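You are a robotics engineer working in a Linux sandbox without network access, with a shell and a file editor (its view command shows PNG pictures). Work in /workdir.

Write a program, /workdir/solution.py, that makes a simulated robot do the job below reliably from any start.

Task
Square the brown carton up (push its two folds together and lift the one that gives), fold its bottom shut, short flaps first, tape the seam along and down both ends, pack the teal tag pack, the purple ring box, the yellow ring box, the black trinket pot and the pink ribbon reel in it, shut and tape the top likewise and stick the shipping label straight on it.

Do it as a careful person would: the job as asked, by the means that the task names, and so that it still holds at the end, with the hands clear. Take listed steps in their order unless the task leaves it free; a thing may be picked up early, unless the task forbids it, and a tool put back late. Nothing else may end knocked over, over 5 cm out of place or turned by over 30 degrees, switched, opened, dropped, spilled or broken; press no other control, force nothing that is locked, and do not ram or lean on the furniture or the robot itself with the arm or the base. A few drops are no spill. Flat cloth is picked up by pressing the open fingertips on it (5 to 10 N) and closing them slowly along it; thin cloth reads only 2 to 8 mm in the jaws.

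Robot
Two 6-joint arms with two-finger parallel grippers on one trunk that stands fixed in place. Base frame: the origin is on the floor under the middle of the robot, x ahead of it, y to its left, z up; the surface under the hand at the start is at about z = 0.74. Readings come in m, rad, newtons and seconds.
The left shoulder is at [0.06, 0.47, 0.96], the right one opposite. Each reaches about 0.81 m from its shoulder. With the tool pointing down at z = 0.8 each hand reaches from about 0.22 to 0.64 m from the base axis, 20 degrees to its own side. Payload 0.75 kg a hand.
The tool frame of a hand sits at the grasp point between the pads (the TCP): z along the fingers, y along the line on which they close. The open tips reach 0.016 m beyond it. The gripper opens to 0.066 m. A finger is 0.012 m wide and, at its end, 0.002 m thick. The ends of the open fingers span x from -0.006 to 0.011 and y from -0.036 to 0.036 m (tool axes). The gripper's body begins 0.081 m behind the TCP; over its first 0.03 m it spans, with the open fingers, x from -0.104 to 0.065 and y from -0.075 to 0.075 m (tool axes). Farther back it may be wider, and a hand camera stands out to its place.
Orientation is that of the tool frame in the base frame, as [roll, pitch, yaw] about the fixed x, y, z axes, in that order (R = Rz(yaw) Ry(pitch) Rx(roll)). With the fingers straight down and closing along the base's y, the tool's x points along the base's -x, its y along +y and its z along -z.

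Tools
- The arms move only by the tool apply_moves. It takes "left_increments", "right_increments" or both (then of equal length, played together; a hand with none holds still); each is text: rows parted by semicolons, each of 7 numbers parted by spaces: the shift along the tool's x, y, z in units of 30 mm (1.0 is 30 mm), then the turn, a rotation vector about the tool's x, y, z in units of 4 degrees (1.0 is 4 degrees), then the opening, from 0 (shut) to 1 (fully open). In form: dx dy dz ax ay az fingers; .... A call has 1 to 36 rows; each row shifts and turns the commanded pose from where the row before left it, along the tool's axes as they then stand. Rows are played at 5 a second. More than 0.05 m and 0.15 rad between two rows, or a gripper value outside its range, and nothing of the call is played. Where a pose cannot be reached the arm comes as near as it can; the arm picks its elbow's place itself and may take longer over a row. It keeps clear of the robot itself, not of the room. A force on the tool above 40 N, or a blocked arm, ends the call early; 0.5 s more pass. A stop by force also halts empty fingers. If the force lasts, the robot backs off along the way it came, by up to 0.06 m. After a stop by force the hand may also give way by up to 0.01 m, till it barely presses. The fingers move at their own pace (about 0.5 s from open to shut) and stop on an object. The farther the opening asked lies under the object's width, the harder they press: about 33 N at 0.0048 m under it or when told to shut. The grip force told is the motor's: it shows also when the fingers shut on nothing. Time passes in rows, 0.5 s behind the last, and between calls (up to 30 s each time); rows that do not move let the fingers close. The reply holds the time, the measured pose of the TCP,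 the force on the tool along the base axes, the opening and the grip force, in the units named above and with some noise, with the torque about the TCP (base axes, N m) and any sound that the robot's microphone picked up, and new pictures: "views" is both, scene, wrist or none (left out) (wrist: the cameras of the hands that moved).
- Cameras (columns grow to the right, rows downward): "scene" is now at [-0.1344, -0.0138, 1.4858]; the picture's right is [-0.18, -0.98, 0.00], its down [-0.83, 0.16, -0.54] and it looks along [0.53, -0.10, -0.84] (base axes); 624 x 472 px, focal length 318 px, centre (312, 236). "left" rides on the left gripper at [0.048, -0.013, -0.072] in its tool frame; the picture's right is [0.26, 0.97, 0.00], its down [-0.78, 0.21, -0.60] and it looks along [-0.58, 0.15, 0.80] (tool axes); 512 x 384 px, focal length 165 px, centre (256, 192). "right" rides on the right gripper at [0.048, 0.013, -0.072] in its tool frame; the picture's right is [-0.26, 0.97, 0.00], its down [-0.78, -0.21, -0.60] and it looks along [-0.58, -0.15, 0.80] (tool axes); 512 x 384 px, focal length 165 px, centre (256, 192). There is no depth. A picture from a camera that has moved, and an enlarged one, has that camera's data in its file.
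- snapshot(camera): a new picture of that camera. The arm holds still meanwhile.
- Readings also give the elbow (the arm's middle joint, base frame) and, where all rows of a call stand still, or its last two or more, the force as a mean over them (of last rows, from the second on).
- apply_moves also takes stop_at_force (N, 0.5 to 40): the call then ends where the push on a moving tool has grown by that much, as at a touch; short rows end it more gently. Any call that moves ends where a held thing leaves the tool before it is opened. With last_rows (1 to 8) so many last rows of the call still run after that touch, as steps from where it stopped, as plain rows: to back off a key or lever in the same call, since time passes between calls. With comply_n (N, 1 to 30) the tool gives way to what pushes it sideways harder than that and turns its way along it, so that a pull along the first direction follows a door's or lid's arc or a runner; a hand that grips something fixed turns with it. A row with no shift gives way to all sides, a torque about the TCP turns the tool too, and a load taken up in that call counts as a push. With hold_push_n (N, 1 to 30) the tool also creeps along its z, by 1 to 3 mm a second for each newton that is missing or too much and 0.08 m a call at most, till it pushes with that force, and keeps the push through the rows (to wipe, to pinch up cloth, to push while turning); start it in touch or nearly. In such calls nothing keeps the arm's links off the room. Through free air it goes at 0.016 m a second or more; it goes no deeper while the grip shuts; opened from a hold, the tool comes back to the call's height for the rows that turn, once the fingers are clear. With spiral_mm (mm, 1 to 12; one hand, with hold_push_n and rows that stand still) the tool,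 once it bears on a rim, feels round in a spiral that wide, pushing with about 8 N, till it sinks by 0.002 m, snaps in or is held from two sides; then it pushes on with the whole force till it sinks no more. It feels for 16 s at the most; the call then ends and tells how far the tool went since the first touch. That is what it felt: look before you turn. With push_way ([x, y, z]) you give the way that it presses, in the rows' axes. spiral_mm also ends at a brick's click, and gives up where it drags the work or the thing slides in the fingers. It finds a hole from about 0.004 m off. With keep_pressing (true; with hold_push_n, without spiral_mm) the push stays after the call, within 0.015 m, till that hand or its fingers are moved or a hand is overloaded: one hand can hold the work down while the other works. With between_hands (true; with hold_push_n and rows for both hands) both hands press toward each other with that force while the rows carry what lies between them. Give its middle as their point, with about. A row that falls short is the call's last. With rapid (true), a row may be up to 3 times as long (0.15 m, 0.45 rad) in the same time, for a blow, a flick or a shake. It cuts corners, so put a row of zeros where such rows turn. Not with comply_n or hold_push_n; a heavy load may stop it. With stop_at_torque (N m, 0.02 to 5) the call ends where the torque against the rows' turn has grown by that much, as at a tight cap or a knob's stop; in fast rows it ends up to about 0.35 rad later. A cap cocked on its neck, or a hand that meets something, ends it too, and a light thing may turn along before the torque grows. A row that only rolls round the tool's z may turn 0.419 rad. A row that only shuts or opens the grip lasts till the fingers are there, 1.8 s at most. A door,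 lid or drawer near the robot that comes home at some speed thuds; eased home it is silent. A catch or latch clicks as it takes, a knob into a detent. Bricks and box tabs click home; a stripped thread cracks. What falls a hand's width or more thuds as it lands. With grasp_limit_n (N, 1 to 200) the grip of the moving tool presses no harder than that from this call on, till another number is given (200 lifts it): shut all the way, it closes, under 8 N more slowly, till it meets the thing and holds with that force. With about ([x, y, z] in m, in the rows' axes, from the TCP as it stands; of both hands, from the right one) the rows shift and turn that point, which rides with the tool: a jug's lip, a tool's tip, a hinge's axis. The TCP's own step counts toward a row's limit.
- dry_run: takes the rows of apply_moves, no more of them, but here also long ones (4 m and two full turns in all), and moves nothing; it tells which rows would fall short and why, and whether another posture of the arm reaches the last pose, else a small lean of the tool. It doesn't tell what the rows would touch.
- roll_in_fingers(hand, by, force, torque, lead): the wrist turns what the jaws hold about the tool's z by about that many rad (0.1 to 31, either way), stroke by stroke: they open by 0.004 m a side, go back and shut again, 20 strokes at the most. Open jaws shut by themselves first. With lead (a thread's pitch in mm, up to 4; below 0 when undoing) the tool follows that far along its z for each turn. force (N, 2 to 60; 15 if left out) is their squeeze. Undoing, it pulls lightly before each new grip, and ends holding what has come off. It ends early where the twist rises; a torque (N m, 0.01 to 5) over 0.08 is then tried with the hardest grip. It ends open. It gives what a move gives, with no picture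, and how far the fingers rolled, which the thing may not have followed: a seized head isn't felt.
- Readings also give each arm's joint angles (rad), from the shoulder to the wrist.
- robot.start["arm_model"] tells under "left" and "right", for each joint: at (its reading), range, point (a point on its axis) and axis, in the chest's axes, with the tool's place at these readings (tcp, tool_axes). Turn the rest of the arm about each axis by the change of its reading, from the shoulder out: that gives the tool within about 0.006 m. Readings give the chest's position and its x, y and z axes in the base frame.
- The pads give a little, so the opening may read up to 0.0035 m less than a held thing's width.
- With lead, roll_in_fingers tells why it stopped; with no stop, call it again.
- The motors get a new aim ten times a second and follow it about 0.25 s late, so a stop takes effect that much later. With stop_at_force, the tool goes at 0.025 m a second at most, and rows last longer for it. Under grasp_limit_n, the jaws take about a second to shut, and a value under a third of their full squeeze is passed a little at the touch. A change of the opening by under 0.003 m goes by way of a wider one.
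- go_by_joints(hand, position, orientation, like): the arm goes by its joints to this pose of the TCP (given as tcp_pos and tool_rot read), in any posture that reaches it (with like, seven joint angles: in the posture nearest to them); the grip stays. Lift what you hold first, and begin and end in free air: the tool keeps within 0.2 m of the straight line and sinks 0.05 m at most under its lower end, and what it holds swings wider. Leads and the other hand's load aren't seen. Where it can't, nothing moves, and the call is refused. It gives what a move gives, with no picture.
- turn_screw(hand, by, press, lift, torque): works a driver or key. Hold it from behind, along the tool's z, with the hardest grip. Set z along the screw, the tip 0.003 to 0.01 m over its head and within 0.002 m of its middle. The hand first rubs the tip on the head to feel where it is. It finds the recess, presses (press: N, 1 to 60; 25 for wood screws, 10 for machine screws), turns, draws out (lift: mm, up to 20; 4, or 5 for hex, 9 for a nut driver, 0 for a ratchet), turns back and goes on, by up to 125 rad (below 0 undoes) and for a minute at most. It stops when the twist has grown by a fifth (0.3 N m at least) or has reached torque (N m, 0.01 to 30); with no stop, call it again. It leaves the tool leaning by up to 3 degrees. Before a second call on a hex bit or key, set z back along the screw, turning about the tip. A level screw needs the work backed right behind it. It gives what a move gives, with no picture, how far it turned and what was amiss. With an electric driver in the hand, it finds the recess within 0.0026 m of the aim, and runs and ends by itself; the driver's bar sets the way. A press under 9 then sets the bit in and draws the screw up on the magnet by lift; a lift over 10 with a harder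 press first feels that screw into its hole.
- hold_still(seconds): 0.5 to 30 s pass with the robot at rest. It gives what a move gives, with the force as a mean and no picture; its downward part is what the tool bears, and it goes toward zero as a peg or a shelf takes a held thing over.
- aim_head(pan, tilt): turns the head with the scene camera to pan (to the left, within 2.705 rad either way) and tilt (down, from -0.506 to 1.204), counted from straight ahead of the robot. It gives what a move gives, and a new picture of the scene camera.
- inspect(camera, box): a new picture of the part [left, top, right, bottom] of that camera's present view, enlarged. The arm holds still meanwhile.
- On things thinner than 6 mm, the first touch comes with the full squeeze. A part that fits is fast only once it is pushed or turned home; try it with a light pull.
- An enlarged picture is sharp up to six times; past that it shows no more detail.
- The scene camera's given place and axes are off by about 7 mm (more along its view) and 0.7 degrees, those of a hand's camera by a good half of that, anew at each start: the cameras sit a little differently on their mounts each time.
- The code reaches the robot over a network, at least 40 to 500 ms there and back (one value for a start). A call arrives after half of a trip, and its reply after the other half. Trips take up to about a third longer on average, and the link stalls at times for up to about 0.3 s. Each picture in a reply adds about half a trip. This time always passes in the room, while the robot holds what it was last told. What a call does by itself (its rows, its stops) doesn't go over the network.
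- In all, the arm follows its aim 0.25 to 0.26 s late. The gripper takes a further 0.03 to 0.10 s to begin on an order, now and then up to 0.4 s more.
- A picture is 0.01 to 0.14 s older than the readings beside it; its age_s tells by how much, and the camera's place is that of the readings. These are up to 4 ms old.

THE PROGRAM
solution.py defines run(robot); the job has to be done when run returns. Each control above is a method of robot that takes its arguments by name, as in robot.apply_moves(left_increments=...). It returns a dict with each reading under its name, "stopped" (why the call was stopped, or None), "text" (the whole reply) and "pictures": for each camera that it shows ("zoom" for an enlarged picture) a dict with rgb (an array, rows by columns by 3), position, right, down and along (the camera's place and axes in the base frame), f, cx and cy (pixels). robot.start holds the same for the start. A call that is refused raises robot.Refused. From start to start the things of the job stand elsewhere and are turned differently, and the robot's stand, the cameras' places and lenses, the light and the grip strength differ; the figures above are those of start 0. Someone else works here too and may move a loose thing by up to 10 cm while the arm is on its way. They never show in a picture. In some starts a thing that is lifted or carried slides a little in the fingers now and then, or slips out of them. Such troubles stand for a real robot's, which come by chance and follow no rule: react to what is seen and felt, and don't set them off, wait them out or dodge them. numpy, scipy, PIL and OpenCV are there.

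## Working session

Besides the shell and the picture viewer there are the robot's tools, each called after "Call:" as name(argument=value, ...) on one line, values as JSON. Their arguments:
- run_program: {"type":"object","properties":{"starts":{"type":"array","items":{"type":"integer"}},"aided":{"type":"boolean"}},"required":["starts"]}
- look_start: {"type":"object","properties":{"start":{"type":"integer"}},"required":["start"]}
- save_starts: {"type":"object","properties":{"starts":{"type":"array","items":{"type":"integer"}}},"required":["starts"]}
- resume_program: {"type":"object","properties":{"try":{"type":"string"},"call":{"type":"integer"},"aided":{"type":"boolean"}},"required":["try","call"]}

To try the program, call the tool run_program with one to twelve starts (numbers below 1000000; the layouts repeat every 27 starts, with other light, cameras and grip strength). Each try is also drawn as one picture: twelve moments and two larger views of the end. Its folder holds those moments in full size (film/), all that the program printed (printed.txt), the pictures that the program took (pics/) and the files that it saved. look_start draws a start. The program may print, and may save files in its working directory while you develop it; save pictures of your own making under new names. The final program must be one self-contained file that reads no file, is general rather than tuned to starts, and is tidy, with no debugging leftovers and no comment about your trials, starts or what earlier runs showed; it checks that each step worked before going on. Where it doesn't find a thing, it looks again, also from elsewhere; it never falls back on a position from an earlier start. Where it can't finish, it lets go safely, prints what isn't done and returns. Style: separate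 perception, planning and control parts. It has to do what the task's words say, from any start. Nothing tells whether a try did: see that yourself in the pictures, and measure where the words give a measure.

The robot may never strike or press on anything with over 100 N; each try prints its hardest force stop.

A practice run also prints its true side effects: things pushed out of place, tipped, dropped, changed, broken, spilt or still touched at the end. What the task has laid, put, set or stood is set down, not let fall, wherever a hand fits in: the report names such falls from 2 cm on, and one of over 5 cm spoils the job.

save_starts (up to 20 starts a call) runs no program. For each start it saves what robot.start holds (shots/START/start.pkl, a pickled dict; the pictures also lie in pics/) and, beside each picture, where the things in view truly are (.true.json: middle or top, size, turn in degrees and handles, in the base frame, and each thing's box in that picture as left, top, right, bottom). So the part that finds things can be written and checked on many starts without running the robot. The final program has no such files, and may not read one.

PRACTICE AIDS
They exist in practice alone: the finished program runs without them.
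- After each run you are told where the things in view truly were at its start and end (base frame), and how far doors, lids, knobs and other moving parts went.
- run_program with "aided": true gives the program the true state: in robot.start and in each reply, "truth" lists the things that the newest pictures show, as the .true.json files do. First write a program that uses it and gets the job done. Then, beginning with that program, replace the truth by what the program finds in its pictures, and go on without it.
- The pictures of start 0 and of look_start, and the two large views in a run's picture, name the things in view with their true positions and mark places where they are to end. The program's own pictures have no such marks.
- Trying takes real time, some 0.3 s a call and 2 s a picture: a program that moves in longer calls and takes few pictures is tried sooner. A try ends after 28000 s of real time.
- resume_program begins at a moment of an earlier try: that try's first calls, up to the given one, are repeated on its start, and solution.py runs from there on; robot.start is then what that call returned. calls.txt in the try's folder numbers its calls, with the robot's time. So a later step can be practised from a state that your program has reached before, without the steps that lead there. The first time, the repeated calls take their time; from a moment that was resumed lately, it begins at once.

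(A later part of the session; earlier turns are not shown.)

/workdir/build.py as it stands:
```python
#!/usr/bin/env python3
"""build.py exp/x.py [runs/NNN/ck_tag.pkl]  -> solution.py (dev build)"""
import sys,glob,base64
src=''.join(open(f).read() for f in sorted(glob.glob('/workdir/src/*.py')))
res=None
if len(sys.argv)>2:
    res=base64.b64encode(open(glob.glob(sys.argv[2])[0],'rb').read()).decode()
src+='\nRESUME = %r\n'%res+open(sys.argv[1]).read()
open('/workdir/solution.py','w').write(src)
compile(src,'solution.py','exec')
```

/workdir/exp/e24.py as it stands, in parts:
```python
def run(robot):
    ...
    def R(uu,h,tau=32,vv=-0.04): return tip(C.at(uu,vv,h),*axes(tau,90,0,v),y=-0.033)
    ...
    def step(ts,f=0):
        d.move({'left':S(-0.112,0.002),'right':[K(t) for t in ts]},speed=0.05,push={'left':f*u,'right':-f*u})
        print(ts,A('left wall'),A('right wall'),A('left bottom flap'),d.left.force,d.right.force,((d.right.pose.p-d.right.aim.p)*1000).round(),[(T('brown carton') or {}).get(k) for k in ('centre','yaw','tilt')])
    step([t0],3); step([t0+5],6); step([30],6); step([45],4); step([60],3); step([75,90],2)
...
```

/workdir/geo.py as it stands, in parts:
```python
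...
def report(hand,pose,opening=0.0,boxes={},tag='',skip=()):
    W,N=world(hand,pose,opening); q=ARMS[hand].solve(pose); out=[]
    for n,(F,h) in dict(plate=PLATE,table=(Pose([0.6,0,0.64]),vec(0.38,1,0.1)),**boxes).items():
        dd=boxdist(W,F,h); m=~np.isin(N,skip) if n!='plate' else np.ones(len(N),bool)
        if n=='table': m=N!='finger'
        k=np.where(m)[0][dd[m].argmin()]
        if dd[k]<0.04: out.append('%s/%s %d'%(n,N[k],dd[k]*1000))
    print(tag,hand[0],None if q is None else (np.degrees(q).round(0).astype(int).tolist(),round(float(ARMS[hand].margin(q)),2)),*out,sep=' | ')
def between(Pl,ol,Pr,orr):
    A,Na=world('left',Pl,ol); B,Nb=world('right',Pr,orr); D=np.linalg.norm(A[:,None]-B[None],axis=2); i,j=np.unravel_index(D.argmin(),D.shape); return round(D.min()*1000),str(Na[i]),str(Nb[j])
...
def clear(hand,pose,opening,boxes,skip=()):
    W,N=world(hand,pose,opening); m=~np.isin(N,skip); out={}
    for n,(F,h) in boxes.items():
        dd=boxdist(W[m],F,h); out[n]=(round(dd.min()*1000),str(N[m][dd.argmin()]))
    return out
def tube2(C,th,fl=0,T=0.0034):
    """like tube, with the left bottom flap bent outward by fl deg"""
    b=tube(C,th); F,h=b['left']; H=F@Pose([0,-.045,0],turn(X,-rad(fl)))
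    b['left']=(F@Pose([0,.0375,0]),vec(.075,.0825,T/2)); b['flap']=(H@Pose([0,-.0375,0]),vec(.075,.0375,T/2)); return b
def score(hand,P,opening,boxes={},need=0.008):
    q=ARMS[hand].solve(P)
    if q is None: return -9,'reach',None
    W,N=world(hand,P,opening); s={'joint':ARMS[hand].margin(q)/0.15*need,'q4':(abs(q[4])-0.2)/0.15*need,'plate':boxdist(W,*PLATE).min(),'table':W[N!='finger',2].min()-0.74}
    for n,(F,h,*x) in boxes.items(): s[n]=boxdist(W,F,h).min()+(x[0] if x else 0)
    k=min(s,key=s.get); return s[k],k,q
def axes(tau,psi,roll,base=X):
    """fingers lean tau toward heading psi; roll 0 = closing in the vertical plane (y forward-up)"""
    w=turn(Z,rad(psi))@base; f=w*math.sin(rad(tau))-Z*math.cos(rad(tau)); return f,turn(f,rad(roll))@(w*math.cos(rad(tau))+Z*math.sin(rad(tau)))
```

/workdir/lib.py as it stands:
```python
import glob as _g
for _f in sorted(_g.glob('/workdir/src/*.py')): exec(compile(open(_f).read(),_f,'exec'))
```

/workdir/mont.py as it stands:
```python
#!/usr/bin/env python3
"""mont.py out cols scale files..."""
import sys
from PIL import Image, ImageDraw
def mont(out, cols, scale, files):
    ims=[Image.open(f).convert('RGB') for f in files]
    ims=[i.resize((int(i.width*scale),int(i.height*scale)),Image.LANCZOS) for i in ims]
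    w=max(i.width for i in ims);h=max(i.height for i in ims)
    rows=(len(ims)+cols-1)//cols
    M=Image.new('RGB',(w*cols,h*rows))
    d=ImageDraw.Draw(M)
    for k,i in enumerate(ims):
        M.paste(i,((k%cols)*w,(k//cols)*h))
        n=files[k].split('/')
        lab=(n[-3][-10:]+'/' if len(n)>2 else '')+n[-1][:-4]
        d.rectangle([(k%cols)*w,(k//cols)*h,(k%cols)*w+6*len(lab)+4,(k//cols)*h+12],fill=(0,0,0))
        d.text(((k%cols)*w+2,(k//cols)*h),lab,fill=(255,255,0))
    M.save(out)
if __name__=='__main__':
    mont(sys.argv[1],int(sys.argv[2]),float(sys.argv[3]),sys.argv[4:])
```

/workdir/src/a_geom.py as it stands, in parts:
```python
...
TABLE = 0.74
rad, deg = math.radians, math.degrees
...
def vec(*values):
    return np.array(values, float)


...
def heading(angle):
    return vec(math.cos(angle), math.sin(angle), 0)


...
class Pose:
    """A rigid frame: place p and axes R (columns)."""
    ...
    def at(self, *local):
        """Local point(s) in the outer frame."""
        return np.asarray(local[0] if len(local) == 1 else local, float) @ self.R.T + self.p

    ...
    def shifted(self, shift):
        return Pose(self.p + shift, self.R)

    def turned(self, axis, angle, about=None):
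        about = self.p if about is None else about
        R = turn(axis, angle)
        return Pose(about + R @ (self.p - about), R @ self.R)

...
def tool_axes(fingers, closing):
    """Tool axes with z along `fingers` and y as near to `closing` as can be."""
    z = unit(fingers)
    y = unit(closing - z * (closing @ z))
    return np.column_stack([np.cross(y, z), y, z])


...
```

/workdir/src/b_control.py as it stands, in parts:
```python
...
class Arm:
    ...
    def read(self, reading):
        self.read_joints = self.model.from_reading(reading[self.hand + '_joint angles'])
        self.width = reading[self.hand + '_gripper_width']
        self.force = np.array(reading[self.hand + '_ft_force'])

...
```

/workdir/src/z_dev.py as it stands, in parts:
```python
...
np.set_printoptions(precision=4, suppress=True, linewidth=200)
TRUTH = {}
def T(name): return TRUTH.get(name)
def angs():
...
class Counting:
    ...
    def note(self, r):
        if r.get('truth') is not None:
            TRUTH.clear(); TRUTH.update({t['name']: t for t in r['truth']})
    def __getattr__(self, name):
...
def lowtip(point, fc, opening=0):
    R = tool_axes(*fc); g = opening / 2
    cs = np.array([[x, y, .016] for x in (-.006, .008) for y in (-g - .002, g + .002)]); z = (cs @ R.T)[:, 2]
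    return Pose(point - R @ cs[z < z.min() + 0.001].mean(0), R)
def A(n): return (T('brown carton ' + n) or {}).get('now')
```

Call:
resume_program(try="033_start7", call=100, aided=true)

```text
start 7: the program crashed; ended at 124 s after 4 calls; force stops 0; side effects: none; picture: runs/035_start7/film.png
truly, at the start (base frame, m): brown carton middle [0.419, -0.052, 0.742], turned -85.0 degrees; teal tag pack middle [0.54, 0.212, 0.76], turned -90.0 degrees; brown carton inside top [0.379, -0.055, 0.818], turned -85.0 degrees; purple ring box middle [0.369, 0.262, 0.768], turned -90.0 degrees; yellow ring box middle [0.369, 0.162, 0.768], turned -90.0 degrees; black trinket pot middle [0.456, 0.262, 0.771], turned -90.0 degrees; pink ribbon reel middle [0.456, 0.162, 0.761], turned -90.0 degrees; shipping label middle [0.66, 0.194, 0.815], turned -89.0 degrees; brown carton left bottom flap middle [0.336, -0.023, 0.748], turned to 0.0 degrees (shut 90.0, open 0.0); brown carton front bottom flap middle [0.335, -0.058, 0.742], turned to 0.0 degrees (shut 90.0, open 0.0); black work board middle [0.454, 0.212, 0.744], turned -90.0 degrees; brown carton left wall middle [0.416, -0.017, 0.748], turned to 2.0 degrees (shut 90.0, open 0.0); brown carton back bottom flap middle [0.347, -0.208, 0.751], turned to 0.0 degrees (shut 90.0, open 0.0); brown carton back wall middle [0.431, -0.201, 0.751], turned to 178.0 degrees (shut 90.0, open 0.0); brown carton left top flap middle [0.496, -0.01, 0.748], turned to 0.0 degrees (shut 90.0, open 0.0); brown carton front top flap middle [0.502, -0.045, 0.742], turned to 0.0 degrees (shut 90.0, open 0.0)
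truly, at the end (base frame, m): brown carton middle [0.439, -0.054, 0.742], turned -91.0 degrees; teal tag pack middle [0.54, 0.212, 0.76], turned -90.0 degrees; brown carton inside top [0.4, -0.053, 0.819], turned -91.0 degrees; purple ring box middle [0.369, 0.262, 0.768], turned -90.0 degrees; yellow ring box middle [0.369, 0.162, 0.768], turned -90.0 degrees; black trinket pot middle [0.456, 0.262, 0.771], turned -90.0 degrees; pink ribbon reel middle [0.456, 0.162, 0.761], turned -90.0 degrees; shipping label middle [0.66, 0.194, 0.815], turned -89.0 degrees; brown carton left bottom flap middle [0.361, -0.012, 0.774], turned to -13.0 degrees (shut 90.0, open 0.0); brown carton front bottom flap middle [0.356, -0.052, 0.742], turned to -0.4 degrees (shut 90.0, open 0.0); brown carton right wall middle [0.436, -0.237, 0.762], turned to 15.7 degrees (shut 90.0, open 0.0); brown carton right bottom flap middle [0.356, -0.235, 0.762], turned to -0.0 degrees (shut 90.0, open 0.0); brown carton back wall middle [0.437, -0.198, 0.786], turned to 164.3 degrees (shut 90.0, open 0.0); brown carton back bottom flap middle [0.353, -0.197, 0.787], turned to 0.0 degrees (shut 90.0, open 0.0); brown carton left wall middle [0.44, -0.016, 0.766], turned to 15.7 degrees (shut 90.0, open 0.0); brown carton back top flap middle [0.52, -0.2, 0.786], turned to 0.0 degrees (shut 90.0, open 0.0)
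truly, parts that move: brown carton left bottom flap turns from 90 (shut) to 0 (open) degrees: 0 at the start, -13 to 0 on the way, -13 at the end; brown carton front bottom flap turns from 90 (shut) to 0 (open) degrees: 0 at the start, -0.7 to 0 on the way, -0.4 at the end; brown carton left wall turns from 90 (shut) to 0 (open) degrees: 2 at the start, 2 to 51 on the way, 15.7 at the end; brown carton back bottom flap turns from 90 (shut) to 0 (open) degrees: 0 at the start, 0 to 0 on the way, 0 at the end; brown carton back wall turns from 90 (shut) to 0 (open) degrees: 178 at the start, 129 to 178 on the way, 164.3 at the end; brown carton left top flap turns from 90 (shut) to 0 (open) degrees: 0 at the start, 0 to 0 on the way, 0 at the end; brown carton front top flap turns from 90 (shut) to 0 (open) degrees: 0 at the start, 0 to 0 on the way, 0 at the end; brown carton right wall turns from 90 (shut) to 0 (open) degrees: 50.6 at the start, 15.7 to 51 on the way, 15.7 at the end
Traceback (most recent call last):
  File "solution.py", line 703, in run
    C=trueflat(); u,v=C.R[:,0],C.R[:,1]; t0=A('left wall'); print(t0)
  File "solution.py", line 667, in trueflat
    t = T('brown carton inside'); u = heading(rad(t['yaw'])); v = np.cross(Z, u)
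                                                  ~^^^^^^^
TypeError: 'NoneType' object is not subscriptable
```

```bash
cd /workdir && python3 - <<'EOF'
s=open('src/z_dev.py').read()
s=s.replace("TRUTH.clear(); TRUTH.update({t['name']: t for t in r['truth']})","TRUTH.clear(); TRUTH.update({t['name']: t for t in r['truth']}); LAST.update(TRUTH)")
s=s.replace("TRUTH = {}\n","TRUTH = {}; LAST = {}\n")
s=s.replace("    t = T('brown carton inside'); u = heading(rad(t['yaw'])); v = np.cross(Z, u)\n","""    if T('brown carton'):
        t = T('brown carton'); u = heading(rad(t['yaw'])); return Pose(vec(*t['centre'][:2], TABLE), np.column_stack([u, np.cross(Z, u), Z]))
    t = LAST['brown carton inside']; u = heading(rad(t['yaw'])); v = np.cross(Z, u)
""")
s=s.replace("def A(n): return (T('brown carton ' + n) or {}).get('now')","""def A(n):
    if n == 'wall':
        return next((a for a in (A('left wall'), A('right wall'), A('back wall') and 180 - A('back wall')) if a is not None), None)
    return (T('brown carton ' + n) or {}).get('now')""")
open('src/z_dev.py','w').write(s)
EOF
sed -i "s/A('left wall')/A('wall')/g; s/A('right wall'),//" exp/e24.py; ./build.py exp/e24.py runs/033_start7/ck_up.pkl
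```

```text
(no output)
```

Call:
resume_program(try="033_start7", call=100, aided=true)

```text
start 7: the program ran to its end; ended at 161 s after 28 calls; force stops 0; side effects: carton back is still touched; picture: runs/036_start7/film.png
truly, at the start (base frame, m): brown carton middle [0.419, -0.052, 0.742], turned -85.0 degrees; teal tag pack middle [0.54, 0.212, 0.76], turned -90.0 degrees; brown carton inside top [0.379, -0.055, 0.818], turned -85.0 degrees; purple ring box middle [0.369, 0.262, 0.768], turned -90.0 degrees; yellow ring box middle [0.369, 0.162, 0.768], turned -90.0 degrees; black trinket pot middle [0.456, 0.262, 0.771], turned -90.0 degrees; pink ribbon reel middle [0.456, 0.162, 0.761], turned -90.0 degrees; shipping label middle [0.66, 0.194, 0.815], turned -89.0 degrees; brown carton left bottom flap middle [0.336, -0.023, 0.748], turned to 0.0 degrees (shut 90.0, open 0.0); brown carton front bottom flap middle [0.335, -0.058, 0.742], turned to 0.0 degrees (shut 90.0, open 0.0); black work board middle [0.454, 0.212, 0.744], turned -90.0 degrees; brown carton left wall middle [0.416, -0.017, 0.748], turned to 2.0 degrees (shut 90.0, open 0.0); brown carton back bottom flap middle [0.347, -0.208, 0.751], turned to 0.0 degrees (shut 90.0, open 0.0); brown carton back wall middle [0.431, -0.201, 0.751], turned to 178.0 degrees (shut 90.0, open 0.0); brown carton left top flap middle [0.496, -0.01, 0.748], turned to 0.0 degrees (shut 90.0, open 0.0); brown carton front top flap middle [0.502, -0.045, 0.742], turned to 0.0 degrees (shut 90.0, open 0.0)
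truly, at the end (base frame, m): brown carton middle [0.452, -0.076, 0.748], turned -90.0 degrees; teal tag pack middle [0.54, 0.212, 0.76], turned -90.0 degrees; purple ring box middle [0.369, 0.262, 0.768], turned -90.0 degrees; yellow ring box middle [0.369, 0.162, 0.768], turned -90.0 degrees; black trinket pot middle [0.456, 0.262, 0.771], turned -90.0 degrees; pink ribbon reel middle [0.456, 0.162, 0.761], turned -90.0 degrees; shipping label middle [0.66, 0.194, 0.815], turned -89.0 degrees; brown carton left wall middle [0.45, 0.061, 0.813], turned to 107.0 degrees (shut 90.0, open 0.0); brown carton left bottom flap middle [0.371, 0.068, 0.811], turned to -11.5 degrees (shut 90.0, open 0.0); brown carton left top flap middle [0.53, 0.062, 0.813], turned to -0.1 degrees (shut 90.0, open 0.0); brown carton right wall middle [0.452, -0.162, 0.827], turned to 107.0 degrees (shut 90.0, open 0.0); brown carton right bottom flap middle [0.372, -0.161, 0.827], turned to 1.5 degrees (shut 90.0, open 0.0); black work board middle [0.454, 0.212, 0.744], turned -90.0 degrees; brown carton back wall middle [0.451, -0.024, 0.892], turned to 73.0 degrees (shut 90.0, open 0.0); brown carton right top flap middle [0.532, -0.161, 0.827], turned to 0.5 degrees (shut 90.0, open 0.0); brown carton front bottom flap middle [0.368, -0.077, 0.748], turned to 0.1 degrees (shut 90.0, open 0.0)
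truly, parts that move: brown carton left bottom flap turns from 90 (shut) to 0 (open) degrees: 0 at the start, -13.1 to 0 on the way, -11.5 at the end; brown carton front bottom flap turns from 90 (shut) to 0 (open) degrees: 0 at the start, -0.7 to 0.1 on the way, 0.1 at the end; brown carton left wall turns from 90 (shut) to 0 (open) degrees: 2 at the start, 2 to 114.7 on the way, 107 at the end; brown carton back bottom flap turns from 90 (shut) to 0 (open) degrees: 0 at the start, 0 to 0 on the way, 0 at the end; brown carton back wall turns from 90 (shut) to 0 (open) degrees: 178 at the start, 65.3 to 178 on the way, 73 at the end; brown carton left top flap turns from 90 (shut) to 0 (open) degrees: 0 at the start, -0.4 to 0 on the way, -0.1 at the end; brown carton front top flap turns from 90 (shut) to 0 (open) degrees: 0 at the start, 0 to 0 on the way, 0 at the end; brown carton right wall turns from 90 (shut) to 0 (open) degrees: 50.6 at the start, 15.8 to 114.7 on the way, 107 at the end
15.8
[(array([-37.,  46.,  86., -51.,  37.,  93.]), np.float64(0.34))] [(array([ 18.,  27., 110.,  11.,  41., 101.]), np.float64(0.67)), (array([ 37.,  28.,  82.,   0.,  70., 128.]), np.float64(0.65)), (array([ 44.,  39.,  67.,   0.,  74., 135.]), np.float64(0.46))] [0.0173 0.9917 0.1276]
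CHECKPOINT sq call 108 t 130.8
15.8
[15.8] 15.8 -13.0 [-5.2  7.9  5.2] [-3.2 -5.7  1.9] [0. 0. 0.] [[0.44, -0.057, 0.742], -91.0, 0]
[20.8] 20.9 -13.0 [-4.9  9.8  4.4] [-0.1 -5.9 -1.8] [ 0. -0.  1.] [[0.441, -0.057, 0.742], -91.0, 0]
[30] 30.5 -13.0 [-3.8  9.8  3.4] [-1.1 -6.7 -0.7] [ 2. -1.  2.] [[0.441, -0.058, 0.742], -91.0, 0]
[45] 44.6 -13.0 [-3.9 10.4  9.2] [-0.1 -6.6 -0.2] [ 3. -4. -0.] [[0.442, -0.059, 0.742], -91.0, 0]
[60] 59.9 -13.0 [-4.6 11.  11.2] [-3.4 -8.1  4. ] [ 3. -5.  2.] [[0.444, -0.061, 0.742], -91.0, 0]
[75, 90] 89.6 -13.0 [-2.2  8.5  6.8] [ -7.4 -11.9   3.7] [  3. -12.  -1.] [[0.444, -0.066, 0.742], -90.0, 0]
90.5
[75, 60, 45, 30] 38.2 -13.1 [-0.2  0.5  1. ] [-0.3  0.3  1.5] [ 1.  0. -0.] [[0.445, -0.061, 0.742], -89.0, 0]
[45, 60, 75, 90, 105, 118] 114.7 -12.8 [ 1.  16.3  0.2] [-10.  -20.3   8.4] [ 14. -25.   1.] [[0.464, -0.065, 0.743], -91.0, 0]
CHECKPOINT over call 126 t 155.5
[105, 90, 75, 60, 45] 107.1 -11.5 [2.5 0.9 2.8] [ 3.3  2.5 -1.8] [0. 1. 0.] [[0.452, -0.076, 0.748], -90.0, 3]
```

```bash
cd /workdir && ls runs/036_start7/film runs/036_start7/pics | tail -32; ./mont.py tmp/m.png 3 0.8 $(ls runs/036_start7/film/* | tail -5) $(ls runs/036_start7/pics/*zoom.png | tail -1)
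```

```text
runs/036_start7/film:
00_117s.png
01_124s.png
02_124s.png
03_131s.png
04_131s.png
05_139s.png
06_139s.png
07_150s.png
08_150s.png
09_161s.png
10_161s.png
11_161s.png

runs/036_start7/pics:
123_zoom.json
123_zoom.png
153_zoom.json
153_zoom.png
```

View /workdir/tmp/m.png

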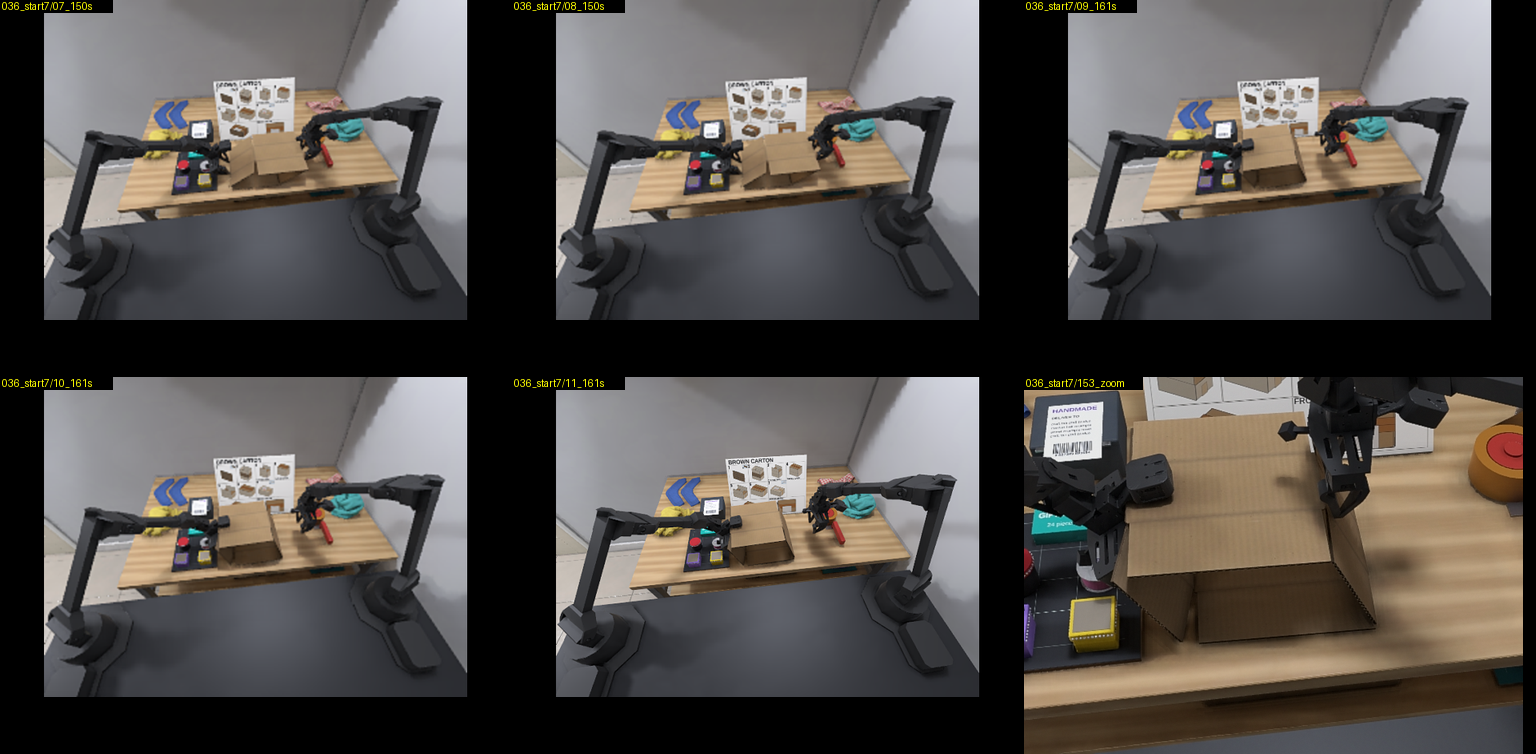

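```bash
cd /workdir
cat > tmp/c.py <<'EOF'
from geo import *
out=[]
for U in (-0.04,):
 for tau in (40,45,50):
  for psi in (-15,-22,-30,-40):
    for roll in range(-180,180,30):
      f,c=axes(tau,psi,roll); worst=(9,)
      for cy in (-0.143,-0.03):
        C=Pose([0.445,cy,0.74],np.column_stack([-Y,X,Z]))
        P=lowtip(C.at(U,-.111,.0034),(f,c))
        B={'goods':(C@Pose([-.26,0,.027]),vec(.1,.15,.027))}
        for th in range(35,126,5):
            t=tube2(C,th,13); B['f%d'%th]=t['flap']+(0.0,); B['b%d'%th]=t['back']+(0.0,)
        s=score('left',P,0,B)
        if s[0]<worst[0]: worst=s
        if s[0]<0: break
      out.append((round(float(worst[0])*1000,1),worst[1],U,tau,psi,roll))
for o in sorted(out,reverse=True)[:12]: print(o)
EOF
python3 - < tmp/c.py
```

```text
(3.4, 'joint', -0.04, 50, -15, -180)
(2.0, 'b90', -0.04, 50, -15, -90)
(1.8, 'b125', -0.04, 50, -22, 150)
(1.7, 'f35', -0.04, 50, -22, -90)
(1.6, 'b125', -0.04, 50, -22, -30)
(1.2, 'plate', -0.04, 50, -15, 0)
(1.0, 'b90', -0.04, 45, -15, -60)
(0.8, 'joint', -0.04, 50, -22, -180)
(-0.0, 'f35', -0.04, 50, -30, -90)
(-0.2, 'b125', -0.04, 45, -15, 150)
(-0.3, 'f70', -0.04, 50, -30, -30)
(-0.3, 'f35', -0.04, 40, -15, -90)
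```

```bash
cd /workdir
cat > exp/common.py <<'EOF'
def held(th, side, splay, r=0.042, oblique=20, along=0.0, flip=1):
    """tool pose, in the standing tube's frame, pinching a long flap"""
    t, s, o = rad(th), rad(splay), rad(oblique)
    e = vec(0, side * math.sin(s), math.cos(s))
    crease = vec(side * 0.075 * math.cos(t) + along, side * (0.075 * math.sin(t) + 0.0017), 0.165)
    return Pose(crease + r * e, tool_axes(-e * math.cos(o) + X * math.sin(o), flip * np.cross(e, X)))
def lying(C, th):
    """standing-type frame of the tube that lies with its front wall in frame C"""
    u, v = C.R[:, 0], C.R[:, 1]; t = rad(th)
    return Pose(C.at(0.075 * math.cos(t), 0.12, 0.0034 + 0.075 * math.sin(t)), np.column_stack([-u, -Z, -v]))
def raised(C, th, tilt, yaw, centre):
    """the lying tube tilted up about its far edge, yawed, with the middle of its walls over centre"""
    S = lying(C, th).turned(C.R[:, 0], -rad(tilt), C.at(0, 0.12, 0)).turned(Z, rad(yaw))
    return S.shifted((centre - S.at(0, 0, 0.12)) * vec(1, 1, 0))
EOF
cat > tmp/c.py <<'EOF'
from geo import *
exec(open('exp/common.py').read())
C=Pose([0.44,-0.06,TABLE],np.column_stack([-Y,X,Z])); print(np.linalg.det(lying(C,16).R))
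c0=lying(C,16).at(0,0,.12); c1=vec(0.40,-0.10,0)
for flip in (1,-1):
  print('flip',flip)
  for tilt,yaw,s,k in ((0,0,30,0),(30,0,20,.3),(60,-20,12,.6),(90,-50,10,1),(90,-90,10,1)):
    S=raised(C,16,tilt,yaw,c0+(c1-c0)*k); P=S@held(16,-1,s,flip=flip); report('right',P,0.066 if tilt==0 else 0,tag='%s %s'%(P.p.round(3),P.R[:,0].round(1)))
print(S,S.R)
S=Pose([0.40,-0.10,TABLE])
for fl in (1,-1):
 for fr in (1,-1):
  print(fl,fr,[between(S@held(th,1,s,flip=fl),0.0,S@held(th,-1,s,flip=fr),0)[0] for th,s in ((22,8),(45,20),(70,25),(90,25),(120,25),(150,25),(172,25))])
 for th,s in ((22,8),(90,25),(172,25)): report('left',S@held(th,1,s,flip=fl)); report('right',S@held(th,-1,s,flip=fl))
EOF
python3 - < tmp/c.py
```

```text
1.0
flip 1
[ 0.359 -0.204  0.807] [ 0.3 -0.9 -0.2] | r | ([55, 28, 143, 36, -54, -85], 0.5) | plate/wrist 33 | table/rail 32
[ 0.373 -0.195  0.895] [ 0.2 -0.9 -0.3] | r | ([47, 3, 133, -86, 12, 31], 0.67)
[ 0.376 -0.175  0.946] [-0.2 -0.9 -0.3] | r | ([46, 3, 113, -12, 39, -19], 1.03)
[ 0.364 -0.169  0.946] [-0.8 -0.6 -0.3] | r | ([40, 5, 109, 13, 46, -5], 1.06)
[ 0.328 -0.13   0.946] [-0.9  0.1 -0.3] | r | ([57, 6, 107, -15, 48, 67], 1.03)
flip -1
[ 0.359 -0.204  0.807] [-0.3  0.9  0.2] | r | ([55, 28, 143, 36, -54, 95], 0.5) | plate/wrist 33 | table/rail 32
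[ 0.373 -0.195  0.895] [-0.2  0.9  0.3] | r | ([47, 3, 133, -86, 12, -149], 0.29)
[ 0.376 -0.175  0.946] [0.2 0.9 0.3] | r | ([46, 3, 113, -12, 39, 161], 0.09)
[ 0.364 -0.169  0.946] [0.8 0.6 0.3] | r | ([40, 5, 109, 13, 46, 175], -0.15)
[ 0.328 -0.13   0.946] [ 0.9 -0.1  0.3] | r | ([57, 6, 107, -15, 48, -113], 0.93)
Pose([ 0.4  -0.1   0.74], z=[-0.  0.  1.], y=[-0.  1. -0.]) [[ 1. -0. -0.]
 [ 0.  1.  0.]
 [ 0. -0.  1.]]
1 1 [34, 72, 102, 103, 96, 87, 64]
1 -1 [48, 72, 102, 103, 96, 87, 42]
 | l | None
 | r | ([57, 6, 107, -16, 50, 67], 1.03)
 | l | ([-56, 28, 79, 5, 42, -63], 0.66)
 | r | ([36, 2, 116, 14, 31, 31], 0.97)
 | l | ([-67, 32, 71, 13, 47, -77], 0.58)
 | r | ([37, 19, 93, 10, 38, 35], 0.81)
-1 1 [3, 72, 102, 103, 96, 87, 74]
-1 -1 [3, 72, 102, 103, 96, 87, 42]
 | l | None
 | r | ([57, 6, 107, -16, 50, -113], 0.92)
 | l | ([-56, 28, 79, 5, 42, 117], 0.66)
 | r | ([36, 2, 116, 14, 31, -149], 0.29)
 | l | ([-67, 32, 71, 13, 47, 103], 0.58)
 | r | ([37, 19, 93, 10, 38, -145], 0.37)
```

```bash
cd /workdir && ls && wc -l src/*.py exp/common.py build.py
```

```text
build.py
exp
geo.py
lib.py
mont.py
pics
runs
shots
solution.py
src
start0
tmp
tr.py
vt.py
  171 src/a_geom.py
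  181 src/b_control.py
  202 src/c_cameras.py
   32 src/p_job.py
  111 src/z_dev.py
   14 exp/common.py
   10 build.py
  721 total
```

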